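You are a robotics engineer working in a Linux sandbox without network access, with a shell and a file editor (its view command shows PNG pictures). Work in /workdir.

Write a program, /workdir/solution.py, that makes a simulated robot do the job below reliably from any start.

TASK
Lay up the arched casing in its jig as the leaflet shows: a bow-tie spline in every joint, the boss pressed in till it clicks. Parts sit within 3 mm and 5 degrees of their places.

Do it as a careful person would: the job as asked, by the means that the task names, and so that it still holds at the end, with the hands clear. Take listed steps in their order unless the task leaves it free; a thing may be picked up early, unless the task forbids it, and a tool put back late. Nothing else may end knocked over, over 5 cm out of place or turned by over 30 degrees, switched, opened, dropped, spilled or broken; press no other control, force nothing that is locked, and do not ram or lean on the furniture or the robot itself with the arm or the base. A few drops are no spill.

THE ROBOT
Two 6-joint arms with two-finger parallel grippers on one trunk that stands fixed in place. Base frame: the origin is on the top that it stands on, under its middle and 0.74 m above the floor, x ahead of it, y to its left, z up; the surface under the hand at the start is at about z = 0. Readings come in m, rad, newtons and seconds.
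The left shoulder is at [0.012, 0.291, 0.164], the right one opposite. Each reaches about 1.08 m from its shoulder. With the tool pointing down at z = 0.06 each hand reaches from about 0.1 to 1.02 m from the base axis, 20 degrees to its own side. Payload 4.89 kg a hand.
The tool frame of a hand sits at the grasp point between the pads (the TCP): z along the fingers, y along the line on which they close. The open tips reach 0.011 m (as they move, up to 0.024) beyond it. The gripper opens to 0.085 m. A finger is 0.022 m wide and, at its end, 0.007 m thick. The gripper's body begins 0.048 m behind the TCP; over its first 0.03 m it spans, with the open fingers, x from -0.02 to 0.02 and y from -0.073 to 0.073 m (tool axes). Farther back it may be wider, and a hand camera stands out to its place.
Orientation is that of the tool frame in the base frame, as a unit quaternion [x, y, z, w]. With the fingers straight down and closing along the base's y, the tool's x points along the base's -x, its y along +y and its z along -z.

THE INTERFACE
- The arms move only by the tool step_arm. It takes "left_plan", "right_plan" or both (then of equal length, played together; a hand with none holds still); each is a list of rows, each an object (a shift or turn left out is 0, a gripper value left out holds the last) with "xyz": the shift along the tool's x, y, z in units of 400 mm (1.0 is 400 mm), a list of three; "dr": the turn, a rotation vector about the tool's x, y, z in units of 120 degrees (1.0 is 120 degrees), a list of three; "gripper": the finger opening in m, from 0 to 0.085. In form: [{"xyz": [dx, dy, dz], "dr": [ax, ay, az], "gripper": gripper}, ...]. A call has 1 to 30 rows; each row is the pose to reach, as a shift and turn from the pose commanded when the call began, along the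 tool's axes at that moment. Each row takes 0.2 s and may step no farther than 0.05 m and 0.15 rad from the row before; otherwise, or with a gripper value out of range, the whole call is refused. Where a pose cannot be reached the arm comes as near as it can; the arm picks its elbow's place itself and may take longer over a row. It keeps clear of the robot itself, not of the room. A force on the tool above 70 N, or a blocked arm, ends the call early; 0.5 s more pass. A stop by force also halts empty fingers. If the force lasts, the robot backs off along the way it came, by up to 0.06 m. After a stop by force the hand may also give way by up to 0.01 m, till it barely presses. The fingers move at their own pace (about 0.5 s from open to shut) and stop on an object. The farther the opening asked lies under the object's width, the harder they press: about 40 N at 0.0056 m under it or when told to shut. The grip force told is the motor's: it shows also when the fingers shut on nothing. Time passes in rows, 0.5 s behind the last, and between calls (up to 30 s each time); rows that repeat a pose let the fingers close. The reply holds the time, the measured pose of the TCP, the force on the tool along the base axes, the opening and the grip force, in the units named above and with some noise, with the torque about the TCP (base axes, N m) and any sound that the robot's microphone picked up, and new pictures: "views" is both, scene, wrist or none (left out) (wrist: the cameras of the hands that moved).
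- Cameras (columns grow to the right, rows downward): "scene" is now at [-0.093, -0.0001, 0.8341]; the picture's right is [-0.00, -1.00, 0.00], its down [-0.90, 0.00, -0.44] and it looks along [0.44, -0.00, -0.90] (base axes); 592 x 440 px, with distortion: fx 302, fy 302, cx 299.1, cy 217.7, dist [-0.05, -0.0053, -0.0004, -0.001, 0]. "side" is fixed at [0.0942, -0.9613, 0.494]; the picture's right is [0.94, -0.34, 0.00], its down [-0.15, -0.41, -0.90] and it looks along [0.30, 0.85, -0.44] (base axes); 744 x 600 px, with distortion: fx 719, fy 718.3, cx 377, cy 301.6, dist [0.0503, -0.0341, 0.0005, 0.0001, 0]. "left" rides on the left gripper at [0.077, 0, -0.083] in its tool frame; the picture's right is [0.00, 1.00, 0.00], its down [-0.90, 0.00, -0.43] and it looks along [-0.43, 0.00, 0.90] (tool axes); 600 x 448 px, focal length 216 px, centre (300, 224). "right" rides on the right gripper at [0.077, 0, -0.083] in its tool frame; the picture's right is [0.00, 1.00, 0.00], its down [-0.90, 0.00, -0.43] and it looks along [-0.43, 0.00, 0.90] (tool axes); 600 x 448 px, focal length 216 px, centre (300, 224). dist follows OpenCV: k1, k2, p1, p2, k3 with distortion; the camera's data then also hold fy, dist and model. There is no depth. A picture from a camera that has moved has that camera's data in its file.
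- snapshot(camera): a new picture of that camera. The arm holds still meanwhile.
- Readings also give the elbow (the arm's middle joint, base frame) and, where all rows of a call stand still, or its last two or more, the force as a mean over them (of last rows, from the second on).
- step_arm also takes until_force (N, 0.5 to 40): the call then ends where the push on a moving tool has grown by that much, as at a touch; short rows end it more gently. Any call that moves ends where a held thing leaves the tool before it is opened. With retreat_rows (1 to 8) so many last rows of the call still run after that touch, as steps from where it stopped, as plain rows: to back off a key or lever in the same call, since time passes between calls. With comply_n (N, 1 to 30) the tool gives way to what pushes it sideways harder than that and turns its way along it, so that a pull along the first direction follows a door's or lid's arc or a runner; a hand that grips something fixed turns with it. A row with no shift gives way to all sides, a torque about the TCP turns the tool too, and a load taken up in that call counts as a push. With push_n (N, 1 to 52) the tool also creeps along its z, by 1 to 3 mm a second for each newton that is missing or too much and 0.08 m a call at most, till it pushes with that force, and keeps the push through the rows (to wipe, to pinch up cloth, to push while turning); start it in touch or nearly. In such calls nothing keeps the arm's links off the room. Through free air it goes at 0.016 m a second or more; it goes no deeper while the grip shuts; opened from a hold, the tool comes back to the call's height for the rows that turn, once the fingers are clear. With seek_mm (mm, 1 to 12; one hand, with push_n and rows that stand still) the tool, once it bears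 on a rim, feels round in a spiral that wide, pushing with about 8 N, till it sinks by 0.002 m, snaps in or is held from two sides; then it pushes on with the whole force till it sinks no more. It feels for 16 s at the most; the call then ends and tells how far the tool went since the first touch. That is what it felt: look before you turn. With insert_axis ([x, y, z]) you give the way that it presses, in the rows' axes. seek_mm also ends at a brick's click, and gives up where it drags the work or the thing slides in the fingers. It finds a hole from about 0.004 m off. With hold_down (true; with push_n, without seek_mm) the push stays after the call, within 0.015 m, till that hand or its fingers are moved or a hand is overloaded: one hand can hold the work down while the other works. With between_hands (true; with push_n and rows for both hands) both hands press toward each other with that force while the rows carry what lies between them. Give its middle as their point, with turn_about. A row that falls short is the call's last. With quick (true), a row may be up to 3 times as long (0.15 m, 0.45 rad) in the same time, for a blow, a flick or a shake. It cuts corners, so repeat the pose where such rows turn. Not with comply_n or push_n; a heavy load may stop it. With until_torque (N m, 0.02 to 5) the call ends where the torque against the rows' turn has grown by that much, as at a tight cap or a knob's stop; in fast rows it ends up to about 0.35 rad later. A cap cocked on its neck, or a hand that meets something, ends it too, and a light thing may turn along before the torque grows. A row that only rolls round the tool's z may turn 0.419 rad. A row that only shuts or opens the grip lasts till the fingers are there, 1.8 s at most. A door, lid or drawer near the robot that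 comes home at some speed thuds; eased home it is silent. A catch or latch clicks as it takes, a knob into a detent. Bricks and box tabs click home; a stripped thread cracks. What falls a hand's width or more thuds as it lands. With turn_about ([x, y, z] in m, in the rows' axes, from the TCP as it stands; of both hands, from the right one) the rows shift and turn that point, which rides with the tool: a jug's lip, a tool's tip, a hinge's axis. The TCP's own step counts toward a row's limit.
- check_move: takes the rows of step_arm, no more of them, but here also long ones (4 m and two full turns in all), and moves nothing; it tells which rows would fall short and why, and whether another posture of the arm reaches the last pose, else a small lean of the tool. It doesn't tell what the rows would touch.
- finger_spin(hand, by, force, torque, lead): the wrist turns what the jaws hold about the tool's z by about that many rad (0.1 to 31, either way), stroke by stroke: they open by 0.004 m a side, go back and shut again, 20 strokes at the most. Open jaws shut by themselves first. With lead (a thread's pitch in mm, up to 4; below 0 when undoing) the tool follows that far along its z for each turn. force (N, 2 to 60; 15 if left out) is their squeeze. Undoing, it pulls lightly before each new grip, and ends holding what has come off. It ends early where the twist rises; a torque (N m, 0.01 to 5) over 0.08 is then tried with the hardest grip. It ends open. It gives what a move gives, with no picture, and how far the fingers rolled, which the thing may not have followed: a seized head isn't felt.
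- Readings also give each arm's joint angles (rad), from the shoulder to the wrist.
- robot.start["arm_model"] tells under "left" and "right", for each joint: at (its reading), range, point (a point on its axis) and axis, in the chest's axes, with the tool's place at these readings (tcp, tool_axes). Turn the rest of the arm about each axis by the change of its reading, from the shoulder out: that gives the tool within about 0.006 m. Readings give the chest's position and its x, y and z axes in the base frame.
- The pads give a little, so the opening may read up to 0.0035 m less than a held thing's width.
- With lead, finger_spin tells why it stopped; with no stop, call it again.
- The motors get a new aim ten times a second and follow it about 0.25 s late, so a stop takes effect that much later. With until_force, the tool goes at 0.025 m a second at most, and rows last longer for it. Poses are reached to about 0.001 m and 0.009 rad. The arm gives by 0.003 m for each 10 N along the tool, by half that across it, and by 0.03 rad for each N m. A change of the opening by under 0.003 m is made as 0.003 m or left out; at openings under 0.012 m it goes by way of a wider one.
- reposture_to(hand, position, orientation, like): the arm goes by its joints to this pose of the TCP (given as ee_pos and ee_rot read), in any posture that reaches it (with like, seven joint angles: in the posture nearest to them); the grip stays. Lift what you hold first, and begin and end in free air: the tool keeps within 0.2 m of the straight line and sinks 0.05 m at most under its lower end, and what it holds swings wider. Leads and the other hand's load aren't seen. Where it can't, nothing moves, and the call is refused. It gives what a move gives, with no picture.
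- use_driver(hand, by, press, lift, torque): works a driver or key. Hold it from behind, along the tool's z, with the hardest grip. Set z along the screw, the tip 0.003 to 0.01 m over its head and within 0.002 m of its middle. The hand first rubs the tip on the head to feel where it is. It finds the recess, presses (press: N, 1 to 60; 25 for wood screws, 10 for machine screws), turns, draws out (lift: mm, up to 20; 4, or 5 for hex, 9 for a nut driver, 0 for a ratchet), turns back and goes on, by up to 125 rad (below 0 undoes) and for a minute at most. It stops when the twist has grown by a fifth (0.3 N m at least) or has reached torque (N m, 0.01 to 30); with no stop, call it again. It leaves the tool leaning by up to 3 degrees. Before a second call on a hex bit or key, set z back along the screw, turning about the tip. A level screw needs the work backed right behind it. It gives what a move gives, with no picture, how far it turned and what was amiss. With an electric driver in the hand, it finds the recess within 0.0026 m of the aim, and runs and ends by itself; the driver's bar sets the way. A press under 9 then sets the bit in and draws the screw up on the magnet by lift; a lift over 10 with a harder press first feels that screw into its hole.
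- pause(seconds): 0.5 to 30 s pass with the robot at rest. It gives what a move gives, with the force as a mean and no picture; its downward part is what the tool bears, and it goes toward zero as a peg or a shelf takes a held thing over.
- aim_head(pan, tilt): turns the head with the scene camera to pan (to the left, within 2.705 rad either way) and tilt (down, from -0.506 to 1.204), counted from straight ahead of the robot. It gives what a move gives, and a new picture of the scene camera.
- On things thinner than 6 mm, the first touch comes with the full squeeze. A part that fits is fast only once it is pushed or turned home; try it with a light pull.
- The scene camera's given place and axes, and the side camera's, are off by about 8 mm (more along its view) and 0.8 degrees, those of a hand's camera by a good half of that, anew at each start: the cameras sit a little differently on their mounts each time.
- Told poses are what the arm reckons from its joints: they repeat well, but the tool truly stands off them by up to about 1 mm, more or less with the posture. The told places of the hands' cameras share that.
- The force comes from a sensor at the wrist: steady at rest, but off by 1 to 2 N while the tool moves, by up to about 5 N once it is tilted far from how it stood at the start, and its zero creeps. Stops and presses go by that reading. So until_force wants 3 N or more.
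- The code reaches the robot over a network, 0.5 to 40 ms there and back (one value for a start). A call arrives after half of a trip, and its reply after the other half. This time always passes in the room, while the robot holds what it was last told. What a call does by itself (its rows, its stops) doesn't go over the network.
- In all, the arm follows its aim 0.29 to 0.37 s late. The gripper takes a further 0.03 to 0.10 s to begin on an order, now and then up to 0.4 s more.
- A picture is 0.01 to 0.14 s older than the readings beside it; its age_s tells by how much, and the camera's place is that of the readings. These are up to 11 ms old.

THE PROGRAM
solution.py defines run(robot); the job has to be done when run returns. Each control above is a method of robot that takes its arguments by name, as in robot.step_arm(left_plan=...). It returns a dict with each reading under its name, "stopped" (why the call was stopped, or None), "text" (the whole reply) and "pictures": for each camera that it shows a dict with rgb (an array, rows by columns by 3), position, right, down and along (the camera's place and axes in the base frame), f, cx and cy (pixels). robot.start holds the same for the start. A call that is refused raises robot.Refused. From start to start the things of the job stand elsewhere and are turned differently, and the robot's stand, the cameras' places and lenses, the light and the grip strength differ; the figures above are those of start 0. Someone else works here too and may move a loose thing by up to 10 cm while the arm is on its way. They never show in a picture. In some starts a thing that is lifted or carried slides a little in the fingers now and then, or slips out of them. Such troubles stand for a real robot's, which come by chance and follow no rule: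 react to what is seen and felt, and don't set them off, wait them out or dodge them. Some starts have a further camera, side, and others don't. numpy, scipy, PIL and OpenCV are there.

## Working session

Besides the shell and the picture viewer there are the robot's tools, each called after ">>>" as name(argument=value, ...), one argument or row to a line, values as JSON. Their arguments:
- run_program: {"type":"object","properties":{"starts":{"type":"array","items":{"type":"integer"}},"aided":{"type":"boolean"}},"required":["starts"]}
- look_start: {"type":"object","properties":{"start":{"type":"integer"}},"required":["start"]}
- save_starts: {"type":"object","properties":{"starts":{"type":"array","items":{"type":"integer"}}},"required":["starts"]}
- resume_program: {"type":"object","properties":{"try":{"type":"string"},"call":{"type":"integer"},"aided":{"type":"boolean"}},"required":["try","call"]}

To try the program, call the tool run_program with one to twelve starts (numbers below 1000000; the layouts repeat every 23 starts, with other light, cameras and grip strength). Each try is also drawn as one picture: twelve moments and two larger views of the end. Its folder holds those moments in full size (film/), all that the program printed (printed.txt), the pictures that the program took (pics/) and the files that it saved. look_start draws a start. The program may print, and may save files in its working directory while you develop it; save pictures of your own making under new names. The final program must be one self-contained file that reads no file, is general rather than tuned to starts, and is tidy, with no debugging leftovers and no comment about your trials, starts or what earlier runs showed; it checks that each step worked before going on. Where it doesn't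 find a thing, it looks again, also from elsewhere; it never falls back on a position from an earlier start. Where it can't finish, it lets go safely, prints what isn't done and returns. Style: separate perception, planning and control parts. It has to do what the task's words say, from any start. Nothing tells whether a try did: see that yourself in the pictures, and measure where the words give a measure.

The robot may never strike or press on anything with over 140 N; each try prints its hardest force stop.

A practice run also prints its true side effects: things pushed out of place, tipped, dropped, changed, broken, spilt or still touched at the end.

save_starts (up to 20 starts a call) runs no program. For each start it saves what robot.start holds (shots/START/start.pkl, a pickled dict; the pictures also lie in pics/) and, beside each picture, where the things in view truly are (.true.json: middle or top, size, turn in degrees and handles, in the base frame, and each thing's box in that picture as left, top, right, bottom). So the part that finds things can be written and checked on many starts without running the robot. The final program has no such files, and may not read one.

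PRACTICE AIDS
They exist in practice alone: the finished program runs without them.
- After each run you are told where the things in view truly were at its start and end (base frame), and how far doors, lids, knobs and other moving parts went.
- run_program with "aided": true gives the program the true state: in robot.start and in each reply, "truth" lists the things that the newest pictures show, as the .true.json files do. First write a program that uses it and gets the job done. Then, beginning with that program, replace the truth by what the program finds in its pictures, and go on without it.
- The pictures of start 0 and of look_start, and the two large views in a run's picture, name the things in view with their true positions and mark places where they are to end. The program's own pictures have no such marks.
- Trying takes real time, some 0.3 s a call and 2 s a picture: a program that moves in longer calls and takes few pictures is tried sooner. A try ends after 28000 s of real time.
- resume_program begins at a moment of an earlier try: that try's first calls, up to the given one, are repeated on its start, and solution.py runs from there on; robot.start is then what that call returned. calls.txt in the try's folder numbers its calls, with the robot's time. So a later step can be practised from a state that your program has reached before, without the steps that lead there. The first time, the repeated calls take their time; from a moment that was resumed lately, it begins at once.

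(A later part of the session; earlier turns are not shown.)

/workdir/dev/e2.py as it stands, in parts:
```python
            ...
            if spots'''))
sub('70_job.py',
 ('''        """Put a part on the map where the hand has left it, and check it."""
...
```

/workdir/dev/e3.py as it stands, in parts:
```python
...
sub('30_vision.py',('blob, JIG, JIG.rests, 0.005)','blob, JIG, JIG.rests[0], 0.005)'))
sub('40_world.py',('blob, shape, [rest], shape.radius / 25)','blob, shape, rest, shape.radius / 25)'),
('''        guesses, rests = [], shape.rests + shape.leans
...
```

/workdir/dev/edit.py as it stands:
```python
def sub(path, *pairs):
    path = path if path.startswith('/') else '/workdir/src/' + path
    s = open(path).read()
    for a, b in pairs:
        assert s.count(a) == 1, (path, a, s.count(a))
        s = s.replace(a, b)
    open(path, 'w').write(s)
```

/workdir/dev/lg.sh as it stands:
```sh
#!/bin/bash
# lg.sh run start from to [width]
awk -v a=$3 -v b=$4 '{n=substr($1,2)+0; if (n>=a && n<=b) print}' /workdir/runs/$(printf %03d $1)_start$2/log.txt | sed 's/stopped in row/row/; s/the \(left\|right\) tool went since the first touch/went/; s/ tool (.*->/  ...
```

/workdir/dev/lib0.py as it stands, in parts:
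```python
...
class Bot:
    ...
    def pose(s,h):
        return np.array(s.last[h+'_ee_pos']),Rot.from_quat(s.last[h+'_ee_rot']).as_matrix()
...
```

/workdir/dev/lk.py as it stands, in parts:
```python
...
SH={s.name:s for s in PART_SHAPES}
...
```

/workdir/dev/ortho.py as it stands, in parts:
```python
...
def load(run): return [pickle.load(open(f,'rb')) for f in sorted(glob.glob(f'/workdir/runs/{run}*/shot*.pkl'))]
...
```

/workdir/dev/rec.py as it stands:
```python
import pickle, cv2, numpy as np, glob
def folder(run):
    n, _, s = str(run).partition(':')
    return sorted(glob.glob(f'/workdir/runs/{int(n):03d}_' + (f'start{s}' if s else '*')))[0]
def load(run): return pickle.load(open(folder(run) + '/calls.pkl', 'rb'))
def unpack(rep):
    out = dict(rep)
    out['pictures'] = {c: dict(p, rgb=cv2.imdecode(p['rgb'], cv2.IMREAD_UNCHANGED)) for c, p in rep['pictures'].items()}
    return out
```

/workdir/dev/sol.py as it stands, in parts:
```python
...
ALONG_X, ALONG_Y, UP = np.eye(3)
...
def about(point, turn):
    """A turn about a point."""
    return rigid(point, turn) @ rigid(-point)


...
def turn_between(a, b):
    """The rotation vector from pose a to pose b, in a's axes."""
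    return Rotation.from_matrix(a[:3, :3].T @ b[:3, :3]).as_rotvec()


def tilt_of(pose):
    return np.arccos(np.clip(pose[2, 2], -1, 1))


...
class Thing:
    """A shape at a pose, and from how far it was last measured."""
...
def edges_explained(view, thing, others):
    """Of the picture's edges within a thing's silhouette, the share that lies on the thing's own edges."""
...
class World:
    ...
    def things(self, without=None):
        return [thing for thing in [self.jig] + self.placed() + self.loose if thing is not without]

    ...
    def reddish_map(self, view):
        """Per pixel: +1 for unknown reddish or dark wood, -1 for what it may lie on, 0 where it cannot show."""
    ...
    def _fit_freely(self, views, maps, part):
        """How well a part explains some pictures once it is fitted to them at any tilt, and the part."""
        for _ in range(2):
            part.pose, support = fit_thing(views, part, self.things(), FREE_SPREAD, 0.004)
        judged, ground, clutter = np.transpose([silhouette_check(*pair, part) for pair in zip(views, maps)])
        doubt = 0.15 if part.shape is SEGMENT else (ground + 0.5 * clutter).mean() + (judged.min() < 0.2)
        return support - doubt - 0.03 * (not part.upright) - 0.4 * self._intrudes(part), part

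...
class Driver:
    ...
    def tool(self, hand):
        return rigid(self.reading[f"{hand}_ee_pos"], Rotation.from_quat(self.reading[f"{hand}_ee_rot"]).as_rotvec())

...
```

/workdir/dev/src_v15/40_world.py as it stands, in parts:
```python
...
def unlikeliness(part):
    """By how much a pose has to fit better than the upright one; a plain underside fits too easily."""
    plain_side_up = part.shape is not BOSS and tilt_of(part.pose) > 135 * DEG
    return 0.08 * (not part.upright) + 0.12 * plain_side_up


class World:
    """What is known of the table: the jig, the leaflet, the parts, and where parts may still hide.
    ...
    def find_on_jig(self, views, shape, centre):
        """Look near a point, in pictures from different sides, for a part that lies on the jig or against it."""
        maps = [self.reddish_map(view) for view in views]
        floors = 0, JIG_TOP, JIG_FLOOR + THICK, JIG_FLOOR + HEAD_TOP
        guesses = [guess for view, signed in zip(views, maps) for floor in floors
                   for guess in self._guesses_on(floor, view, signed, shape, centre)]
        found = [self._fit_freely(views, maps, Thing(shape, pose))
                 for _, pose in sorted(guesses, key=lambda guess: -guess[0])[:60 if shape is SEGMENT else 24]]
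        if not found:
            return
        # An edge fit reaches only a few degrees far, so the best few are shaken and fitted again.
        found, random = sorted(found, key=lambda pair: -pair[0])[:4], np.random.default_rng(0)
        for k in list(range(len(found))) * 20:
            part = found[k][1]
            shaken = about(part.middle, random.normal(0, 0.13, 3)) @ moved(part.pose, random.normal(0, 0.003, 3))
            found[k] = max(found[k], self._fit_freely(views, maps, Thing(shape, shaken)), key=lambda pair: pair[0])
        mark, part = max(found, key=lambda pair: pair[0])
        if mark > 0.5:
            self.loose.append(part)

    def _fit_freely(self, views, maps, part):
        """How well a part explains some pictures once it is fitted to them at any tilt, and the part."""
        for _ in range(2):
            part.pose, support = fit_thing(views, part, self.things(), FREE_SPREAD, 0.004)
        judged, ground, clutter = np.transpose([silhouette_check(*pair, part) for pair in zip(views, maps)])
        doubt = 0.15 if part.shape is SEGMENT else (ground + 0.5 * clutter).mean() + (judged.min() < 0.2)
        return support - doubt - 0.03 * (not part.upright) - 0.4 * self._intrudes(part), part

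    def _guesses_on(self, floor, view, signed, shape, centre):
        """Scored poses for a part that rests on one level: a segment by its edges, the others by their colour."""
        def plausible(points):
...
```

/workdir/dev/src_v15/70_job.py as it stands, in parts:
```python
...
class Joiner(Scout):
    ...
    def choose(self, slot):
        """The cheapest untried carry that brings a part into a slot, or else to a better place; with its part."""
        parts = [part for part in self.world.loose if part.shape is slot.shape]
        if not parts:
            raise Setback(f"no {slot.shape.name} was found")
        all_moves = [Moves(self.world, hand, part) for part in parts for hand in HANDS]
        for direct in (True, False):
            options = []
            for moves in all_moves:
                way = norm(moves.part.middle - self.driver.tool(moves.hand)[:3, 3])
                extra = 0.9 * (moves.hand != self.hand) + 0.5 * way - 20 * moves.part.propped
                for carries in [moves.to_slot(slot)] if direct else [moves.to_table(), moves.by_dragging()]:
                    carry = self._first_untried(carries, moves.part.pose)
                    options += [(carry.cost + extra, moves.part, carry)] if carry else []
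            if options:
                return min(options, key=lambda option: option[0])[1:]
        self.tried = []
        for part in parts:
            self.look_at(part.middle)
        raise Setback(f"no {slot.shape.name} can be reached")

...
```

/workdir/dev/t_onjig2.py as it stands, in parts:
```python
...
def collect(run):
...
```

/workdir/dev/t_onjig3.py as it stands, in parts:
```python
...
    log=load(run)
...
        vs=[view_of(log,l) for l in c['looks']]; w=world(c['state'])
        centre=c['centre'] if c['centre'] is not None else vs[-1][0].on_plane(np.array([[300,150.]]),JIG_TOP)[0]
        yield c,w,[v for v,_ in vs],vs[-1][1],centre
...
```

```bash
cd /workdir/dev; cat t_onjig3.py; cat grab.py; cat truth.py; ls -la /tmp/*.pkl /workdir/dev/*/*.pkl 2>/dev/null | head -30; grep -h "on jig" ../runs/0{12,13,14,15,16,17,20,23}*/log.txt | grep -v False | cut -c1-100
```

```text
from lk import *
import time, os
def view_of(log,l):
    j=l['k']-1
    while log[j][0]!='step_arm': j-=1
    class R: start=log[j][2]
    s=Scout(Driver(R)); s.mounts[l['hand']]=l['mount']; rep=unpack(log[l['k']][2])
    return s.view(l['hand'],rep['pictures'][l['hand']]),rep.get('truth',[])
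def cases(run,most=int(os.environ.get("MOST",14))):
    log=load(run)
    for c in pickle.load(open(f'/workdir/dev/data/onjig_{run}.pkl','rb'))[int(os.environ.get("FROM",0)):most]:
        vs=[view_of(log,l) for l in c['looks']]; w=world(c['state'])
        centre=c['centre'] if c['centre'] is not None else vs[-1][0].on_plane(np.array([[300,150.]]),JIG_TOP)[0]
        yield c,w,[v for v,_ in vs],vs[-1][1],centre
if __name__=='__main__':
  show=[]; marks=[]; f=World._fit_freely
  def g(*a): r=f(*a); marks.append(r[0]); return r
  World._fit_freely=g
  for run in sys.argv[2:]:
    for c,w,views,truth,centre in cases(run):
        shape=SH[c['shape']]; n=len(w.loose); t0=time.time(); marks.clear()
        w.find_on_jig(views,shape,centre); p=w.loose[-1] if len(w.loose)>n else None
        old=c['old'] is not None and Thing(shape,c['old'])
        d=lambda p: f"{(p.middle*1000).round()} tilt {np.degrees(tilt_of(p.pose)):.0f}" if p else '-'
        tr=p and truth and min(truth,key=lambda x:norm(p.middle-x['centre']))
        print(run,c['looks'][-1]['k'],shape.name,f"{time.time()-t0:.0f}s first {max(marks[:-80] or [0]):.2f} best {max(marks or [0]):.2f}",d(p),'| old',d(old),'| true',(np.round(np.array(tr['centre'])*1000),tr['tilt']) if tr else '',flush=True)
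        if p:
            v=views[-1]; cc=np.clip(v.project(p.middle[None])[0].astype(int),60,v.size-60); im=cv2.resize(rgb(v)[cc[1]-60:cc[1]+60,cc[0]-60:cc[0]+60],(180,180)); draw(im,v,p,z=1.5,o=cc-60)
            cv2.putText(im,f"{run}#{c['looks'][-1]['k']}",(2,12),0,0.4,(255,255,255)); show.append(im)
  sheet(show,7,sys.argv[1])
"""Replay a run with its own code and store (call, hand, picture, mount, arms, world) for each look."""
import sys; sys.path.insert(0,'/workdir/dev')
from replay import *
import io, os
def state(w):
    return dict(table=w.table,jig=w.jig.pose.copy(),leaflet=w.leaflet.pose.copy(),slots=[None if s.part is None else s.part.pose.copy() for s in w.slots],
                loose=[(p.shape.name,p.pose.copy(),p.seen_from) for p in w.loose],upset=[s.name for s in w.upset],blue={k:list(v) for k,v in w.blue.items()},bare=w.bare.copy())
if __name__=='__main__':
  for run in sys.argv[1:]:
    m=module(run); out=[]; f=m.Scout.look
    def g(s):
        st=state(s.world) ; k=m.FAKE.k+1
        out.append(dict(goals=list(goals),k=k,hand=s.hand,mount=s.mounts[s.hand].copy(),state=st)); return f(s)
    goals=[]; sd=m.Joiner.set_down
    m.Joiner.set_down=lambda j,goal:(goals.append((j.load[0].shape.name,goal.copy())),sd(j,goal))[1]
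    m.Scout.look=g; play(m,run,int(os.environ.get("UPTO",0)) or None)
    pickle.dump(out,open(f'/workdir/dev/data/looks_{run}.pkl','wb')); print(run,len(out))
import json,glob,pickle,numpy as np
def things(s):
    out=[]
    for f in sorted(glob.glob(f'/workdir/shots/{s}/pics/*.true.json')):
        for t in json.load(open(f))['things']:
            if not any(o['name']==t['name'] and np.allclose(o['centre'],t['centre'],atol=0.003) for o in out): out.append(t)
    return out
def start(s): return pickle.load(open(f'/workdir/shots/{s}/start.pkl','rb'))
-rw-r--r-- 1 agent agent  2761180 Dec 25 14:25 /tmp/strays_11:14.pkl
-rw-r--r-- 1 agent agent  1080536 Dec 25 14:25 /tmp/strays_11:19.pkl
-rw-r--r-- 1 agent agent 19555073 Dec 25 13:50 /workdir/dev/data/10_10.pkl
-rw-r--r-- 1 agent agent 19908037 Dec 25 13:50 /workdir/dev/data/10_11.pkl
-rw-r--r-- 1 agent agent 22221904 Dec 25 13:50 /workdir/dev/data/10_12.pkl
-rw-r--r-- 1 agent agent 19418829 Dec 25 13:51 /workdir/dev/data/10_13.pkl
-rw-r--r-- 1 agent agent 20854979 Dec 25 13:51 /workdir/dev/data/10_14.pkl
-rw-r--r-- 1 agent agent 34506243 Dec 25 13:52 /workdir/dev/data/10_15.pkl
-rw-r--r-- 1 agent agent 18968489 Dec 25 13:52 /workdir/dev/data/10_16.pkl
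-rw-r--r-- 1 agent agent 13743296 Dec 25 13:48 /workdir/dev/data/10_5.pkl
-rw-r--r-- 1 agent agent 21520994 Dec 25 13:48 /workdir/dev/data/10_6.pkl
-rw-r--r-- 1 agent agent 19768458 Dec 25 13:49 /workdir/dev/data/10_7.pkl
-rw-r--r-- 1 agent agent 20602254 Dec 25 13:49 /workdir/dev/data/10_8.pkl
-rw-r--r-- 1 agent agent 23511159 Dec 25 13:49 /workdir/dev/data/10_9.pkl
-rw-r--r-- 1 agent agent 22345943 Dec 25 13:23 /workdir/dev/data/9_0.pkl
-rw-r--r-- 1 agent agent 20732113 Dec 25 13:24 /workdir/dev/data/9_1.pkl
-rw-r--r-- 1 agent agent 23245366 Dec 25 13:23 /workdir/dev/data/9_3.pkl
-rw-r--r-- 1 agent agent 21135137 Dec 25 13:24 /workdir/dev/data/9_4.pkl
-rw-r--r-- 1 agent agent    21119 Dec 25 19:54 /workdir/dev/data/cands_12:12.pkl
-rw-r--r-- 1 agent agent    29994 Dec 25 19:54 /workdir/dev/data/cands_12:14.pkl
-rw-r--r-- 1 agent agent    26955 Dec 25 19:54 /workdir/dev/data/cands_12:16.pkl
-rw-r--r-- 1 agent agent    25828 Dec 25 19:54 /workdir/dev/data/cands_12:19.pkl
-rw-r--r-- 1 agent agent   130828 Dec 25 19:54 /workdir/dev/data/cands_13:0.pkl
-rw-r--r-- 1 agent agent    60856 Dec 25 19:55 /workdir/dev/data/cands_13:12.pkl
-rw-r--r-- 1 agent agent    28707 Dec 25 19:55 /workdir/dev/data/cands_13:16.pkl
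-rw-r--r-- 1 agent agent    34881 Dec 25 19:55 /workdir/dev/data/cands_13:20.pkl
-rw-r--r-- 1 agent agent   100903 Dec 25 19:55 /workdir/dev/data/cands_13:3.pkl
-rw-r--r-- 1 agent agent    32362 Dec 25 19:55 /workdir/dev/data/cands_13:7.pkl
-rw-r--r-- 1 agent agent    51888 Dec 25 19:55 /workdir/dev/data/cands_15:30.pkl
-rw-r--r-- 1 agent agent    61998 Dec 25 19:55 /workdir/dev/data/cands_15:31.pkl
#97   on jig impost: (285.5,-108.4,20.4 yaw151.5 tilt2.9)
#124   on jig segment: (372.2,-59.0,39.1 yaw-104.0 tilt4.8)
#156   on jig segment: (231.0,103.0,39.4 yaw62.8 tilt0.6)
#213   on jig segment: (373.3,98.8,38.1 yaw-36.1 tilt14.4)
#50   on jig keystone: (308.9,37.4,23.0 yaw-156.7 tilt1.8)
#181   on jig segment: (382.3,188.8,36.0 yaw-49.5 tilt11.5)
#100   on jig impost: (334.8,-122.3,-1.3 yaw113.3 tilt3.2)
#136   on jig segment: (347.0,-92.7,23.0 yaw162.4 tilt0.4)
#147   on jig segment: (357.8,-113.9,21.7 yaw-146.3 tilt7.5)
#315   on jig spline: (204.9,110.5,31.9 yaw-25.4 tilt89.1)
#394   on jig spline: (474.1,-213.9,41.8 yaw-1.7 tilt83.2)
#419   on jig spline: (239.8,-74.7,37.3 yaw-114.7 tilt89.0)
#424   on jig spline: (251.4,-61.3,41.6 yaw0.1 tilt90.0)
#265   on jig spline: (206.9,-112.1,26.0 yaw87.7 tilt2.0)
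#278   on jig spline: (263.6,87.0,37.0 yaw69.6 tilt93.1)
#126   on jig impost: (235.3,-76.9,24.2 yaw-168.6 tilt0.5)
#158   on jig segment: (312.6,-181.5,22.6 yaw-162.9 tilt5.6)
#191   on jig segment: (450.7,-77.5,-2.8 yaw-90.3 tilt8.3)
#436   on jig segment: (411.7,-107.5,36.4 yaw-144.7 tilt30.2)
#416   on jig spline: (363.4,-49.9,51.2 yaw176.3 tilt4.3)
#429   on jig spline: (424.9,-98.9,23.7 yaw-28.4 tilt8.8)
#459   on jig boss: (488.4,-74.3,7.4 yaw27.4 tilt66.2)
#298   on jig spline: (415.0,40.9,51.9 yaw142.1 tilt0.7)
#378   on jig boss: (512.8,62.2,14.2 yaw73.5 tilt94.4)
#70   on jig impost: (238.0,-101.0,20.4 yaw-97.4 tilt7.5)
#171   on jig segment: (400.3,151.6,23.0 yaw-57.6 tilt8.4)
#151   on jig segment: (231.5,137.8,23.4 yaw-131.8 tilt0.3)
#189   on jig segment: (315.7,57.8,22.8 yaw-110.4 tilt0.9)
#382   on jig spline: (325.1,139.9,23.3 yaw14.2 tilt4.1)
#322   on jig spline: (409.0,-55.4,36.5 yaw-65.0 tilt84.2)
#175   on jig segment: (246.4,363.7,13.5 yaw-56.2 tilt14.2)
#71   on jig impost: (294.4,-130.4,23.7 yaw-148.3 tilt0.3)
#290   on jig spline: (354.2,126.3,35.1 yaw-126.9 tilt87.6)
#416   on jig spline: (420.3,119.7,40.0 yaw171.0 tilt0.5)
#430   on jig spline: (323.4,153.1,36.4 yaw-78.1 tilt88.3)
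#478   on jig spline: (298.8,258.9,32.6 yaw83.0 tilt82.1)
#70   on jig impost: (207.6,-59.3,23.0 yaw-73.0 tilt1.5)
#159   on jig segment: (315.6,253.0,23.3 yaw-19.1 tilt0.6)
#131   on jig segment: (353.6,20.8,37.4 yaw-115.6 tilt25.3)
#359   on jig spline: (241.3,-123.5,38.6 yaw100.9 tilt0.5)
#372   on jig spline: (244.5,-126.0,39.0 yaw56.9 tilt0.1)
#329   on jig spline: (257.7,227.2,39.5 yaw90.2 tilt0.4)
#406   on jig spline: (260.3,223.5,39.9 yaw89.7 tilt1.0)
#543   on jig spline: (248.1,220.3,62.0 yaw95.3 tilt72.4)
#587   on jig spline: (248.7,218.5,54.8 yaw92.5 tilt83.0)
#207   on jig keystone: (409.4,-361.5,10.6 yaw24.0 tilt27.7)
#225   on jig keystone: (411.0,-366.2,13.6 yaw24.2 tilt19.6)
#349   on jig spline: (393.7,-99.2,33.2 yaw79.6 tilt30.7)
#91   on jig impost: (263.7,-112.5,23.4 yaw-123.6 tilt0.7)
#509   on jig segment: (329.0,-225.8,40.7 yaw-157.9 tilt2.6)
#87   on jig impost: (430.5,-80.3,23.2 yaw-79.0 tilt0.2)
#159   on jig segment: (480.6,232.6,25.1 yaw-113.7 tilt42.5)
#317   on jig segment: (392.5,275.4,12.0 yaw126.7 tilt12.6)
#57   on jig keystone: (382.5,-79.5,21.5 yaw-106.7 tilt7.5)
#176   on jig segment: (305.8,114.4,26.2 yaw-35.8 tilt15.1)
#273   on jig spline: (426.8,-294.4,4.9 yaw118.0 tilt39.0)
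#288   on jig spline: (402.3,-55.5,41.1 yaw-9.8 tilt4.4)
#342   on jig spline: (316.5,-88.4,24.0 yaw-130.3 tilt0.4)
#480   on jig boss: (439.9,-93.3,46.1 yaw31.9 tilt176.6)
#108   on jig segment: (374.2,-56.2,21.1 yaw-130.7 tilt7.7)
#167   on jig segment: (236.7,-81.0,39.7 yaw-123.1 tilt0.9)
#179   on jig segment: (236.4,-80.5,39.5 yaw-123.0 tilt0.1)
#281   on jig spline: (354.5,-115.2,23.8 yaw141.8 tilt0.4)
#380   on jig spline: (401.6,231.1,35.0 yaw155.7 tilt94.2)
#199   on jig spline: (371.6,-326.3,23.0 yaw-146.0 tilt4.7)
#212   on jig spline: (363.2,-271.9,39.2 yaw101.8 tilt0.9)
#362   on jig spline: (261.6,-84.0,53.6 yaw175.2 tilt0.6)
#374   on jig spline: (262.4,-84.2,53.1 yaw-5.1 tilt0.2)
#387   on jig spline: (261.3,-84.4,53.5 yaw-5.3 tilt0.4)
#101   on jig segment: (345.0,-131.8,23.0 yaw165.4 tilt0.1)
#242   on jig spline: (396.5,-202.6,24.0 yaw-52.8 tilt0.8)
#346   on jig boss: (249.5,-135.6,32.3 yaw-8.5 tilt48.3)
#363   on jig boss: (358.8,-45.4,35.4 yaw109.4 tilt47.8)
#1127   on jig boss: (361.5,-45.2,32.0 yaw84.4 tilt50.8)
#50   on jig keystone: (434.3,-175.1,22.5 yaw-106.6 tilt1.3)
#70   on jig impost: (236.2,-83.0,44.5 yaw95.6 tilt174.7)
```

```bash
cd /workdir/dev; cat lk.py; cat t_onjig.py | head -30; ls data | grep onjig; grep -l "onjig_" *.py
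```

```text
import sys; sys.path.insert(0,'/workdir/dev')
from rec import *
from sol import *
SH={s.name:s for s in PART_SHAPES}
def world(st):
    w=World(st['table'],Thing(JIG,st['jig']),Thing(LEAFLET,st['leaflet']))
    for s,p in zip(w.slots,st['slots']): s.part=None if p is None else Thing(s.shape,p.copy())
    w.loose=[Thing(SH[n],p.copy(),d) for n,p,d in st['loose']]; w.upset={SH[n] for n in st['upset']}; w.blue={k:list(v) for k,v in st['blue'].items()}; w.bare=st['bare'].copy()
    return w
_C={}
def looks(run): return {l['k']:l for l in pickle.load(open(f'/workdir/dev/data/looks_{run}.pkl','rb'))}
def get(run,k):
    if run not in _C: _C.clear(); _C[run]=(load(run),looks(run))
    log,L=_C[run]; l=L[k]; j=k-1
    while log[j][0]!='step_arm': j-=1
    class R: start=log[j][2]
    s=Scout(Driver(R)); s.mounts[l['hand']]=l['mount']; rep=unpack(log[k][2])
    return world(l['state']),s.view(l['hand'],rep['pictures'][l['hand']]),l['hand'],rep.get('truth',[])
def rgb(view): return np.clip(view.light**(1/2.2)-10,0,255).astype(np.uint8).copy()
def draw(img,view,thing,col=(0,255,0),z=1,o=(0,0)):
    cv2.polylines(img,np.round((view.project(apply(thing.pose,thing.shape.edges))+0.5-o)*z*16).astype(np.int32),False,col,1,cv2.LINE_AA,4)
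def sheet(ims,n,name='a'):
    ims=list(ims)
    while len(ims)%n: ims.append(ims[0]*0)
    cv2.imwrite(f'/workdir/view/{name}.png',np.vstack([np.hstack(ims[i:i+n]) for i in range(0,len(ims),n)])[...,::-1])
from lk import *
import time
def test(run,k1,k2,shape,centre=None,show=None):
    _,v1,_,_=get(run,k1); w,v2,h,t=get(run,k2); shape=SH[shape]
    w.loose=[p for p in w.loose if not (p.shape is shape and (p.propped or not p.upright))]; n=len(w.loose)
    centre=v2.on_plane(np.array([[300,150.]]),JIG_TOP)[0] if centre is None else centre
    t0=time.time(); w.find_on_jig([v1,v2],shape,centre); p=w.loose[-1] if len(w.loose)>n else None
    tr=p and min(t,key=lambda x:norm(p.middle-x['centre']))
    print(run,k1,k2,round(time.time()-t0,1),'s',p and ((p.middle*1000).round(),round(np.degrees(tilt_of(p.pose))),'true',np.round(np.array(tr['centre'])*1000),tr['tilt']),flush=True)
    if show is not None and p:
        for v in (v1,v2):
            c=np.clip(v.project(p.middle[None])[0].astype(int),50,v.size-50); im=cv2.resize(rgb(v)[c[1]-50:c[1]+50,c[0]-50:c[0]+50],None,fx=2,fy=2); draw(im,v,p,z=2,o=c-50); show.append(im)
if __name__=='__main__':
    ks=[k for k in looks('12:19') if k>=356]; show=[]
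    test('12:16',100,102,'impost',show=show); test('12:16',104,106,'impost',show=show)
    for a,b in list(zip(ks,ks[1:]))[::2]: test('12:19',a,b,'spline',show=show)
    sheet(show[:24],6)
onjig_13:0.pkl
onjig_13:12.pkl
onjig_13:16.pkl
onjig_13:20.pkl
onjig_13:3.pkl
onjig_13:7.pkl
onjig_14:37.pkl
onjig_14:45.pkl
onjig_15:16.pkl
onjig_15:26.pkl
onjig_15:30.pkl
onjig_15:31.pkl
onjig_15:33.pkl
onjig_16:50.pkl
onjig_16:54.pkl
onjig_16:61.pkl
t_onjig2.py
t_onjig3.py
```

```bash
cd /workdir/dev; cat t_onjig2.py; cat t_rank4.py | head -40
```

```text
"""Re-run every find_on_jig call of some recorded runs with the current code."""
import sys, time; sys.path.insert(0,'/workdir/dev')
from replay import *
from grab import state
import os
def collect(run):
    fn=f'/workdir/dev/data/onjig_{run}.pkl'
    if not os.path.exists(fn):
        m=module(run); out=[]; f=m.World.find_on_jig; look=m.Scout.look; L=[]
        def lk(s):
            L.append(dict(k=m.FAKE.k+1,hand=s.hand,mount=s.mounts[s.hand].copy())); return look(s)
        def g(w,views,shape,*c):
            st=state(w); n=len(w.loose); f(w,views,shape,*c)
            out.append(dict(looks=L[-len(views):],state=st,shape=shape.name,centre=c[0] if c else None,old=w.loose[-1].pose if len(w.loose)>n else None))
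        m.World.find_on_jig=g; m.Scout.look=lk; play(m,run); pickle.dump(out,open(fn,'wb'))
    return pickle.load(open(fn,'rb'))
if __name__=='__main__':
    for r in sys.argv[1:]: print(r,len(collect(r)),flush=True)
from t_rank import *
j=2
for lam in (0.7,1):
  for a,b in ((0.08,0),(0.08,0.06),(0.08,0.12),(0.1,0.1)):
    for dbl in (0,1):
      test(f'l{lam} a{a} b{b} dbl{dbl}',lambda m:mark(m,a,b)+dbl*m['sup']+lam*m['r'][j]+sum(s for s,_ in m['e'])+lam*sum(r[j] for r in m['er']),lambda m:mark(m,a,b)>0.45)
```

```bash
cd /workdir/dev; (UPTO=0 timeout 560 python - <<'E' > /tmp/c1.txt 2>&1 &
import t_onjig2 as t, replay
pl=t.play
for r,upto in (('23:94',72),('23:92',52),('17:0',400),('17:5',400),('17:8',400)):
    t.play=lambda m,run,upto=upto: pl(m,run,upto); print(r,len(t.collect(r)),flush=True)
E
timeout 560 python - <<'E' > /tmp/c2.txt 2>&1
import t_onjig2 as t, replay
pl=t.play
for r,upto in (('20:35',200),('20:38',200),('20:39',200),('20:34',250),('20:43',200),('20:46',200),('17:3',300)):
    t.play=lambda m,run,upto=upto: pl(m,run,upto); print(r,len(t.collect(r)),flush=True)
E
wait); cat /tmp/c1.txt /tmp/c2.txt
```

```text
replay ends at 73
23:94 1
replay ends at 53
23:92 1
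replay ends at 401
17:0 10
replay ends at 401
17:5 12
replay ends at 401
17:8 2
replay ends at 201
20:35 2
replay ends at 201
20:38 1
replay ends at 201
20:39 3
replay ends at 251
20:34 1
replay ends at 201
20:43 0
replay ends at 201
20:46 1
replay ends at 301
17:3 6
```

```bash
cd /workdir/dev; cat > t_flip.py <<'E'
from t_onjig3 import *
import glob
runs=[f.split('onjig_')[1][:-4] for f in sorted(glob.glob('data/onjig_*.pkl'))]
show=[]
for run in runs[int(sys.argv[1])::2]:
    cs=pickle.load(open(f'/workdir/dev/data/onjig_{run}.pkl','rb'))
    if not any(c['old'] is not None and c['shape'] in('impost','keystone','segment') for c in cs): continue
    for c,w,views,truth,centre in cases(run,40):
        if c['old'] is None or c['shape'] not in ('impost','keystone','segment'): continue
        shape=SH[c['shape']]; maps=[w.reddish_map(v) for v in views]; out=[]
        for turn in (np.zeros(3),np.pi*ALONG_X,np.pi*ALONG_Y,np.pi*UP):
            mark,p=w._fit_freely(views,maps,Thing(shape,c['old']@about(shape.centre,turn)))
            ee=np.mean([edges_explained(v,p,w.things()) for v in views])
            out.append(f"t{np.degrees(tilt_of(p.pose)):3.0f} m{mark:5.2f} e{ee:4.2f}")
        tr=truth and min(truth,key=lambda x:norm(p.middle-x['centre']))
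        print(run,c['looks'][-1]['k'],shape.name[:4],' | '.join(out),'true',tr['tilt'] if tr else '?',flush=True)
E
(python t_flip.py 0 > /tmp/f0.txt 2>&1 & python t_flip.py 1 > /tmp/f1.txt 2>&1; wait); cat /tmp/f0.txt /tmp/f1.txt
```

```text
13:3 70 impo t  8 m 0.77 e0.45 | t173 m 0.75 e0.30 | t172 m 0.75 e0.30 | t  7 m 0.71 e0.37 true 7
13:3 171 segm t  8 m 0.75 e0.70 | t164 m 0.21 e0.27 | t171 m 0.73 e0.49 | t 18 m 0.24 e0.40 true 8
15:16 71 impo t  0 m 0.83 e0.68 | t178 m 0.70 e0.52 | t178 m 0.67 e0.51 | t  1 m 0.66 e0.42 true 0
15:30 131 segm t 25 m 0.66 e0.82 | t151 m-0.24 e0.23 | t154 m 0.66 e0.53 | t 28 m-0.24 e0.41 true 25
20:38 108 segm t  8 m 0.72 e0.75 | t175 m 0.26 e0.34 | t173 m 0.69 e0.58 | t  9 m-0.12 e0.46 true 8
23:92 50 keys t  1 m 0.77 e0.84 | t173 m-0.32 e0.30 | t174 m 0.15 e0.33 | t 11 m-0.33 e0.54 true ?
13:12 126 impo t  1 m 0.86 e0.54 | t178 m 0.83 e0.44 | t178 m 0.81 e0.43 | t  1 m 0.73 e0.44 true 0
13:12 158 segm t  6 m 0.72 e0.64 | t166 m-0.09 e0.31 | t174 m 0.69 e0.44 | t 14 m-0.07 e0.46 true 8
13:12 191 segm t 13 m-0.00 e0.12 | t167 m-0.23 e0.07 | t167 m 0.15 e0.11 | t 12 m-0.18 e0.07 true 0
13:12 436 segm t 30 m 0.70 e0.79 | t146 m 0.29 e0.31 | t149 m 0.70 e0.58 | t 32 m 0.30 e0.42 true 30
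13:7 151 segm t  0 m 0.73 e0.63 | t178 m-0.19 e0.24 | t180 m 0.74 e0.42 | t  3 m 0.25 e0.36 true 0
13:7 189 segm t  1 m 0.71 e0.71 | t172 m-0.16 e0.30 | t179 m 0.65 e0.42 | t  8 m-0.12 e0.50 true 0
14:45 175 segm t 14 m 0.63 e0.80 | t161 m 0.13 e0.35 | t166 m 0.59 e0.55 | t 17 m 0.17 e0.53 true ?
15:26 70 impo t  2 m 0.87 e0.51 | t178 m 0.78 e0.38 | t178 m 0.79 e0.38 | t  2 m 0.75 e0.43 true 0
15:26 159 segm t  1 m 0.71 e0.81 | t175 m-0.18 e0.27 | t179 m 0.64 e0.58 | t  4 m 0.18 e0.46 true 0
16:50 207 keys t 28 m 0.44 e0.56 | t155 m 0.03 e0.26 | t156 m 0.67 e0.45 | t 26 m-0.39 e0.46 true ?
16:50 225 keys t 20 m 0.74 e0.94 | t158 m 0.17 e0.28 | t158 m 0.72 e0.46 | t 27 m 0.09 e0.52 true ?
16:61 87 impo t  0 m 0.77 e0.75 | t178 m 0.63 e0.51 | t178 m 0.61 e0.51 | t  0 m 0.67 e0.48 true ?
17:3 159 segm t 43 m 0.51 e0.84 | t137 m 0.57 e0.82 | t137 m 0.46 e0.81 | t 43 m 0.58 e0.84 true 0
17:8 317 segm t 13 m 0.63 e0.79 | t164 m 0.18 e0.32 | t167 m 0.60 e0.58 | t 11 m 0.20 e0.44 true 14
20:35 57 keys t  8 m 0.69 e0.88 | t176 m-0.32 e0.22 | t177 m 0.64 e0.32 | t  3 m 0.01 e0.46 true 7
20:35 176 segm t 15 m 0.62 e0.72 | t168 m 0.17 e0.27 | t165 m 0.62 e0.51 | t 17 m 0.17 e0.43 true 16
20:39 167 segm t  1 m 0.71 e0.71 | t180 m-0.18 e0.28 | t179 m 0.72 e0.50 | t  4 m-0.19 e0.40 true 0
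20:39 179 segm t  0 m 0.68 e0.77 | t170 m-0.23 e0.33 | t180 m 0.66 e0.54 | t  6 m-0.19 e0.43 true 0
20:46 101 segm t  0 m 0.67 e0.70 | t178 m 0.14 e0.25 | t180 m 0.61 e0.45 | t  2 m 0.16 e0.38 true 0
23:94 70 impo t175 m 0.82 e0.40 | t  6 m 0.73 e0.41 | t  6 m 0.78 e0.48 | t175 m 0.82 e0.40 true ?
```

```bash
cd /workdir/dev; cat t_rank.py; ls data | grep -E "looks|cands" | tr '\n' ' '; grep -l "tilt1[5-8][0-9]" ../runs/*/log.txt
```

```text
import pickle,glob,collections,numpy as np
D=[d for f in sorted(glob.glob('data/cands_*.pkl')) for d in pickle.load(open(f,'rb'))]
def unl(m,a=0.08,b=0.12): return a*(m['tilt']>20)+b*(m['tilt']>135 and m['shape']!='boss')
def mark(m,a=.08,b=.12): return m['sup']-2*m['g']-0.5*m['c']-unl(m,a,b)
def test(name,key,gate,show=False):
    T=collections.defaultdict(collections.Counter)
    for d in D:
        cs=[m for m in d['cs'] if gate(m)]
        r='none' if not cs else 'ok' if max(cs,key=key)['ok'] else 'bad' if any(m['ok'] for m in cs) else 'nocand'
        T[d['kind']][r]+=1
        if show and r in('bad','nocand'): print('   ',d['run'],d['k'],d['kind'],r,[(m['shape'][:3],round(m['tilt']),int(m['ok']),round(key(m),1)) for m in sorted(cs,key=key)[::-1][:4]])
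    tot=sum(T.values(),collections.Counter())
    print(name,dict(tot),'|',' '.join(f"{k}:{v['bad']}+{v['nocand']}/{sum(v.values())}" for k,v in sorted(T.items()) if v['bad']+v['nocand']))
if __name__=='__main__':
  print(collections.Counter(d['kind'] for d in D))
  test('old',lambda m:mark(m)+sum(s for s,_ in m['e']),lambda m:mark(m)>0.45)
  for c in (0.3,0.4,0.5,0.6):
    for a,b in ((0,0),(0.04,0),(0.08,0),(0.04,0.06)):
        test(f'c{c} a{a} b{b}',lambda m:m['n']*(mark(m,a,b)-c)+sum(n*(s-c) for s,n in m['e']),lambda m:mark(m,a,b)>0.45)
cands_12:12.pkl cands_12:14.pkl cands_12:16.pkl cands_12:19.pkl cands_13:0.pkl cands_13:12.pkl cands_13:16.pkl cands_13:20.pkl cands_13:3.pkl cands_13:7.pkl cands_15:30.pkl cands_15:31.pkl cands_15:33.pkl cands_17:0.pkl cands_17:3.pkl cands_17:5.pkl cands_17:8.pkl cands_18:1.pkl cands_18:2.pkl cands_18:4.pkl cands_18:6.pkl looks_12:12.pkl looks_12:14.pkl looks_12:16.pkl looks_12:19.pkl looks_13:0.pkl looks_13:12.pkl looks_13:16.pkl looks_13:20.pkl looks_13:3.pkl looks_13:7.pkl looks_14:29.pkl looks_15:30.pkl looks_15:31.pkl looks_15:33.pkl looks_16:50.pkl looks_16:59.pkl looks_17:0.pkl looks_17:3.pkl looks_17:5.pkl looks_17:8.pkl looks_18:1.pkl looks_18:2.pkl looks_18:4.pkl looks_18:6.pkl ../runs/013_start0/log.txt
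../runs/013_start3/log.txt
../runs/017_start0/log.txt
../runs/017_start3/log.txt
../runs/017_start5/log.txt
../runs/017_start8/log.txt
../runs/018_start1/log.txt
../runs/018_start2/log.txt
../runs/018_start4/log.txt
../runs/018_start6/log.txt
../runs/020_start35/log.txt
../runs/020_start38/log.txt
../runs/020_start41/log.txt
../runs/020_start43/log.txt
../runs/023_start94/log.txt
```

```bash
cd /workdir/dev; python - <<'E'
import pickle,glob,collections,numpy as np
D=[d for f in sorted(glob.glob('data/cands_*.pkl')) for d in pickle.load(open(f,'rb'))]
print(collections.Counter(d['kind'] for d in D)); print(D[0]['cs'][0])
R=collections.defaultdict(list)
for d in D:
    ok=[m for m in d['cs'] if m['ok']]
    if not ok: continue
    t=max(ok,key=lambda m:m['sup'])
    if t['shape'] not in('impost','segment','keystone') or 20<t['tilt']<150: continue
    other=[m for m in d['cs'] if m['shape']==t['shape'] and abs(m['tilt']-t['tilt'])>140]
    if not other: continue
    o=max(other,key=lambda m:m['sup'])
    R[t['shape'],t['tilt']>150].append((t['sup']-o['sup'],t['r'][2]-o['r'][2]))
for k,v in R.items():
    v=np.array(v); print(k,len(v),'ds',np.percentile(v[:,0],[0,10,50,90]).round(2),'de',np.percentile(v[:,1],[0,10,50,90]).round(2))
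E
```

```text
Counter({'spline flat': 233, 'segment flat': 212, 'segment side5': 92, 'impost flat': 79, 'segment down': 43, 'boss flat': 41, 'keystone flat': 36, 'impost side2': 28, 'segment side3': 24, 'boss side1': 21, 'boss down': 19, 'impost down': 17, 'keystone side4': 13, 'impost side3': 11, 'keystone down': 5, 'spline side1': 4, 'boss side2': 1})
{'shape': 'segment', 'pose': array([[-2.10969172e-01, -9.77492715e-01, -3.01911240e-07,
         5.40575820e-01],
       [ 9.77492715e-01, -2.10969172e-01, -3.01249752e-07,
         3.68919408e-01],
       [ 2.30775474e-07, -3.58670448e-07,  1.00000000e+00,
        -1.03345684e-05],
       [ 0.00000000e+00,  0.00000000e+00,  0.00000000e+00,
         1.00000000e+00]]), 'tilt': np.float64(2.4433444508882564e-05), 'sup': 0.9015257528222653, 'n': 139, 'g': np.float64(0.0017231476163124641), 'c': np.float64(0.0), 'e': [], 'sil': 0.9348865747451782, 'ok': True, 'r': array([0.72957414, 0.83719784, 0.8651611 , 0.9178148 , 0.82134306,
       0.8891125 ], dtype=float32), 'er': []}
('segment', np.False_) 205 ds [-0.17 -0.03  0.03  0.09] de [0.08 0.18 0.21 0.25]
('keystone', np.False_) 29 ds [0.   0.15 0.2  0.28] de [0.39 0.43 0.47 0.52]
('impost', np.False_) 78 ds [-0.08  0.01  0.09  0.18] de [-0.02  0.02  0.09  0.16]
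('impost', np.True_) 17 ds [0.09 0.12 0.3  0.39] de [-0.05 -0.03  0.03  0.1 ]
('segment', np.True_) 35 ds [0.15 0.2  0.26 0.33] de [-0.01  0.01  0.02  0.03]
```

```bash
cd /workdir/dev; python - <<'E'
from edit import sub
sub('40_world.py',
('''        if mark > 0.5:
            self.loose.append(part)

''','''        if mark > 0.5:
            self.loose.append(self._right_way_round(views, maps, part))

    def _right_way_round(self, views, maps, part):
        """A part as it is, or turned over or round: its outline stays much alike, but not the edges within it."""
        def merit(mark, turned):
            return mark + np.mean([edges_explained(view, turned, self.things()) for view in views])

        poses = [part.pose @ about(part.shape.centre, np.pi * axis) for axis in (0 * UP, ALONG_X, ALONG_Y, UP)]
        fits = [self._fit_freely(views, maps, Thing(part.shape, pose)) for pose in poses]
        return max(fits, key=lambda fit: merit(*fit))[1]

'''),
("support - doubt - 0.03 * (not part.upright) - 0.4", "support - doubt - 0.45 * unlikeliness(part) - 0.4"))
sub('70_job.py',
('''        """The cheapest untried carry that brings a part into a slot, or else to a better place; with its part."""
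''','''        """The cheapest untried carry that brings a part into a slot, or else to a better place; with its part.

        A part that has fallen on the jig may be in the way, and so comes first.
        """
'''),
('''        for direct in (True, False):
            options = []
            for moves in all_moves:
                way = norm(moves.part.middle - self.driver.tool(moves.hand)[:3, 3])
                extra = 0.9 * (moves.hand != self.hand) + 0.5 * way - 20 * moves.part.propped
''','''        for propped, direct in itertools.product((True, False), repeat=2):
            options = []
            for moves in (moves for moves in all_moves if moves.part.propped == propped):
                way = norm(moves.part.middle - self.driver.tool(moves.hand)[:3, 3])
                extra = 0.9 * (moves.hand != self.hand) + 0.5 * way
'''))
E
cd ..; ./build.sh dev; cd dev; cat > t_onjig4.py <<'E'
from t_onjig3 import *
import glob
runs=[f.split('onjig_')[1][:-4] for f in sorted(glob.glob('data/onjig_*.pkl'))]
for run in runs[int(sys.argv[1])::2]:
    cs=pickle.load(open(f'/workdir/dev/data/onjig_{run}.pkl','rb'))
    if not any(c['old'] is not None for c in cs): continue
    for c,w,views,truth,centre in cases(run,40):
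        if c['old'] is None: continue
        shape=SH[c['shape']]; n=len(w.loose); pre=[]; f=World._right_way_round
        w._right_way_round=lambda v,m,p:(pre.append(p.pose.copy()),f(w,v,m,p))[1]
        w.find_on_jig(views,shape,centre); p=w.loose[-1] if len(w.loose)>n else None
        d=lambda T: f"{(Thing(shape,T).middle*1000).round()} t{np.degrees(tilt_of(T)):.0f} y{np.degrees(np.arctan2(T[1,0],T[0,0])):.0f}"
        tr=truth and min(truth,key=lambda x:norm((p or Thing(shape,c['old'])).middle-x['centre']))
        print(run,c['looks'][-1]['k'],shape.name[:4],d(p.pose) if p else '-','| pre',d(pre[0]) if pre and norm(turn_between(pre[0],p.pose))>0.3 else '=','| true',(np.round(np.array(tr['centre'])*1000).tolist(),tr['tilt'],tr['yaw']) if tr else '',flush=True)
E
(python t_onjig4.py 0 > /tmp/f0.txt 2>&1 & python t_onjig4.py 1 > /tmp/f1.txt 2>&1; wait); cat /tmp/f0.txt /tmp/f1.txt
```

```text
13:0 265 spli [ 207. -112.   38.] t2 y88 | pre = | true ([207.0, -112.0, 36.0], 0, -93.0)
13:0 278 spli [262.  74.  35.] t87 y-101 | pre [262.  75.  35.] t93 y79 | true ([262.0, 74.0, 34.0], 90, -99.0)
13:16 416 spli [360. -49.  66.] t5 y-2 | pre [360. -49.  67.] t3 y176 | true ([360.0, -49.0, 66.0], 0, 176.0)
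13:16 429 spli [ 424. -101.   36.] t6 y146 | pre = | true ([423.0, -101.0, 36.0], 180, -34.0)
13:16 459 boss - | pre = | true ([491.0, -80.0, 14.0], 77, 108.0)
13:3 70 impo [ 237. -100.   31.] t8 y-97 | pre = | true ([237.0, -99.0, 33.0], 7, -98.0)
13:3 171 segm [396. 149.  33.] t8 y-58 | pre = | true ([396.0, 149.0, 33.0], 8, -58.0)
14:37 322 spli [416. -65.  38.] t84 y-66 | pre = | true 
15:16 71 impo [ 294. -130.   35.] t0 y-148 | pre = | true ([294.0, -131.0, 35.0], 0, -148.0)
15:16 290 spli [348. 116.  34.] t88 y68 | pre [348. 116.  35.] t88 y-128 | true ([348.0, 116.0, 34.0], 90, -78.0)
15:16 416 spli [420. 120.  52.] t0 y171 | pre = | true ([420.0, 120.0, 52.0], 0, -9.0)
15:16 430 spli [322. 141.  37.] t88 y105 | pre [322. 141.  37.] t88 y-74 | true ([320.0, 142.0, 34.0], 90, 167.0)
15:16 478 spli [300. 272.  34.] t98 y81 | pre [300. 271.  34.] t82 y83 | true ([300.0, 272.0, 34.0], 90, 111.0)
15:30 131 segm [346.  24.  46.] t25 y-116 | pre = | true ([346.0, 25.0, 46.0], 25, -116.0)
15:33 329 spli [258. 227.  52.] t0 y-90 | pre [258. 227.  51.] t1 y90 | true ([257.0, 227.0, 52.0], 0, -90.0)
15:33 406 spli [260. 223.  52.] t1 y90 | pre = | true ([260.0, 224.0, 52.0], 0, -90.0)
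15:33 543 spli [256. 221.  54.] t85 y-13 | pre = | true ([255.0, 220.0, 50.0], 90, 66.0)
15:33 587 spli [253. 220.  53.] t87 y-91 | pre = | true ([254.0, 221.0, 50.0], 90, 66.0)
16:54 349 spli [ 400. -102.   47.] t81 y153 | pre = | true 
20:38 108 segm [372. -55.  33.] t8 y-131 | pre = | true ([372.0, -55.0, 33.0], 8, -131.0)
23:92 50 keys [ 434. -175.   38.] t1 y-107 | pre = | true 
13:12 126 impo [235. -77.  35.] t1 y-169 | pre = | true ([236.0, -77.0, 35.0], 0, -168.0)
13:12 158 segm [ 311. -177.   33.] t6 y-163 | pre = | true ([312.0, -177.0, 33.0], 8, -163.0)
13:12 191 segm [361. -58.  43.] t19 y-65 | pre = | true ([362.0, -58.0, 43.0], 20, -65.0)
13:12 436 segm [ 413. -109.   48.] t30 y-145 | pre = | true ([413.0, -109.0, 48.0], 30, -145.0)
13:20 298 spli [415.  41.  64.] t0 y142 | pre = | true ([415.0, 43.0, 66.0], 0, -37.0)
13:20 378 boss [525.  61.  12.] t100 y49 | pre = | true ([524.0, 59.0, 15.0], 134, -160.0)
13:7 151 segm [229. 140.  34.] t0 y-132 | pre = | true ([229.0, 141.0, 35.0], 0, -132.0)
13:7 189 segm [312.  59.  34.] t1 y-110 | pre = | true ([313.0, 58.0, 35.0], 0, -110.0)
13:7 382 spli [325. 139.  35.] t4 y14 | pre = | true ([326.0, 140.0, 36.0], 180, 15.0)
14:45 175 segm [243. 364.  25.] t14 y-56 | pre = | true 
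15:26 70 impo [207. -60.  34.] t2 y-73 | pre = | true ([208.0, -60.0, 35.0], 0, -72.0)
15:26 159 segm [314. 249.  34.] t1 y-19 | pre = | true ([315.0, 249.0, 35.0], 0, -19.0)
15:31 359 spli [ 241. -123.   51.] t1 y101 | pre = | true ([241.0, -124.0, 52.0], 0, 101.0)
15:31 372 spli [ 244. -126.   51.] t0 y57 | pre = | true ([245.0, -126.0, 52.0], 0, 57.0)
16:50 207 keys [ 411. -372.   28.] t20 y24 | pre = | true 
16:50 225 keys [ 411. -371.   28.] t20 y24 | pre = | true 
16:61 87 impo [431. -80.  34.] t0 y-79 | pre = | true 
17:3 159 segm - | pre = | true ([402.0, 347.0, 11.0], 0, 74.0)
17:8 317 segm [395. 280.  23.] t13 y127 | pre = | true ([394.0, 281.0, 23.0], 14, 126.0)
20:35 57 keys [384. -80.  36.] t8 y-107 | pre = | true ([384.0, -80.0, 38.0], 7, -107.0)
20:35 176 segm [306. 113.  38.] t15 y-36 | pre = | true ([306.0, 114.0, 40.0], 16, -36.0)
20:39 167 segm [234. -79.  51.] t1 y-123 | pre = | true ([234.0, -79.0, 51.0], 0, -123.0)
20:39 179 segm [233. -78.  51.] t0 y-123 | pre = | true ([234.0, -78.0, 51.0], 0, -123.0)
20:46 101 segm [ 346. -128.   34.] t0 y165 | pre = | true ([347.0, -128.0, 35.0], 0, 165.0)
23:94 70 impo [236. -82.  31.] t6 y-84 | pre = | true 
```

```bash
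cd /workdir/dev; echo 92; ./lg.sh 23 92 222 262 170; echo 91; ./lg.sh 23 91 76 112 170; echo 101; ./lg.sh 23 101 180 200 170; echo 97; ./lg.sh 23 97 178 200 230
```

```text
92
#224 hold [0.6 0. 0.3]mm [ 0. 0. -0.]deg
#224 goal [-0.2 -0.1 0.2]mm [-0.1 -0. -0. ]deg
#227 step_arm {'until_force': 10} ['row 5 (right hand): TOUCH'] [0.3553, -0.1462, 0.0645] [0.4, -0.1, 0.1] 0.0361
#227 insert True [-0. 0.5 0.3]mm [ 0.1 0.1 -0.2]deg
#236 pressed 0.0
#237 inspect middle right spline [ 2.1 -0.2 0.2]mm [ 0. 0.1 -0.2]deg False
#239 look right 5 known, lacking ['spline'] strays 0
#239 inspect middle right spline [-1.1 -3.7 5.1]mm [-15.8 0. -0. ]deg False
#239 SETBACK the part does not sit in its slot
#239 SEAT spline (352.1,-148.8,35.1 yaw-49.5 tilt15.8) right w0.0166 cost 2.0 lean 10 -> (355.6,-147.3,30.0 yaw-49.5 tilt0.0)
#242 look right 6 known, lacking [] strays 0
#249 hold [ 4.4 -0.1 -4.3]mm [ -0. -12.5 0.1]deg
#249 goal [-0.2 0.6 0.3]mm [-0. 0. 0.]deg
#252 insert True [ 0.2 -0.2 -0.4]mm [-0.2 0.2 -0. ]deg
#261 pressed 0.0
#262 inspect middle right spline [-0.2 -0.3 0.1]mm [0. 0.1 0.4]deg True
#262 == top right spline t=423.7
#262 SEAT spline (522.3,-492.8,0.0 yaw-5.1 tilt0.0) right w0.036 cost 0.0 lean 0 -> (407.7,-54.3,30.0 yaw-9.0 tilt0.0)
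91
#79 look left 12 known, lacking [] strays 0
#87 hold NONE
#87 SETBACK the part cannot be made out in the fingers
#87 set down at (401.6,-188.5,0.0 yaw60.2 tilt0.0)
#92 step_arm {'until_force': 5} ['row 2 (left hand): TOUCH'] [0.4102, -0.1742, 0.0538] [0.8, -0.6, 1.4] 0.048
#95 look left 12 known, lacking [] strays 0
#95 SEAT impost (407.1,-179.9,-0.0 yaw57.2 tilt0.0) right w0.06 cost 0.1 lean 0 -> (181.8,273.8,18.0 yaw-90.1 tilt0.0)
#103 look right 12 known, lacking [] strays 0
#111 hold [0.4 0.1 0. ]mm [ 0. -0.1 -0.1]deg
#111 goal [-0.4 -0.7 -0.5]mm [ 0. 0.1 -0. ]deg
101
#181 inspect upper left segment [-0.2 0.1 0. ]mm [-0. -0.2 0.2]deg True
#181 == bottom right spline t=316.3
#181 SEAT spline (151.0,33.5,-0.0 yaw160.5 tilt0.0) left w0.036 cost 0.0 lean 0 -> (255.6,-84.4,30.0 yaw-90.1 tilt0.0)
#184 look left 7 known, lacking [] strays 0
#190 look left 6 known, lacking ['spline'] strays 0
#190 SETBACK the fingers did not shut on the part
#190 FIND MISSING ['spline'] [0.2 0. 0. ]
#192 look left 7 known, lacking [] strays 0
#192 SEAT spline (111.6,113.6,-0.0 yaw155.7 tilt0.0) left w0.036 cost 0.0 lean 0 -> (255.6,-84.4,30.0 yaw-90.1 tilt0.0)
#195 look left 7 known, lacking [] strays 0
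97
#179 step_arm {'until_force': 10} ['row 4 (left hand): TOUCH'] [0.3082, 0.1152, 0.0476] [-0.9, 0.5, 0.5] 0.0525
#179 insert True [0. 0.3 0. ]mm [-0.2 -0.1 -0.2]deg
#182 inspect lower left segment [-0.5 0.2 -0.2]mm [0.1 0. 0.1]deg True
#182 == upper left segment t=334.6
#182 SEAT segment (193.5,384.0,0.0 yaw-86.5 tilt0.0) right w0.0525 cost 11.2 lean 30 -> (390.5,45.4,18.0 yaw-60.7 tilt0.0)
#188 check_move {} ["right hand would fall short: row 2 (row 2: the arm would meet the robot's body; short by 0.015 m and 0.0 rad; no clear posture reaches the last pose from here; it does with the tool turned by [0.017, 0.227, 0.
#188 SETBACK the hand cannot get there
#188 SEAT segment (193.5,384.0,0.0 yaw-86.5 tilt0.0) right w0.0525 cost 11.2 lean 30 -> (390.5,45.4,18.0 yaw-60.7 tilt0.0)
#191 check_move {} ["right hand would fall short: row 2 (row 2: the arm would meet the robot's body; short by 0.014 m and 0.0 rad; no clear posture reaches the last pose from here; it does with the tool turned by [-0.157, 0.175, 0
#191 SETBACK the hand cannot get there
#191 DRAG segment (193.5,384.0,0.0 yaw-86.5 tilt0.0) right w0 cost 6.1 lean 11 -> (313.1,339.6,0.0 yaw-86.5 tilt0.0)
#194 look right 8 known, lacking [] strays 0
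#199 look right 8 known, lacking [] strays 0
#199 SEAT segment (311.7,340.6,0.0 yaw-80.2 tilt0.0) right w0.0525 cost 0.0 lean 0 -> (390.5,45.4,18.0 yaw-60.7 tilt0.0)
```

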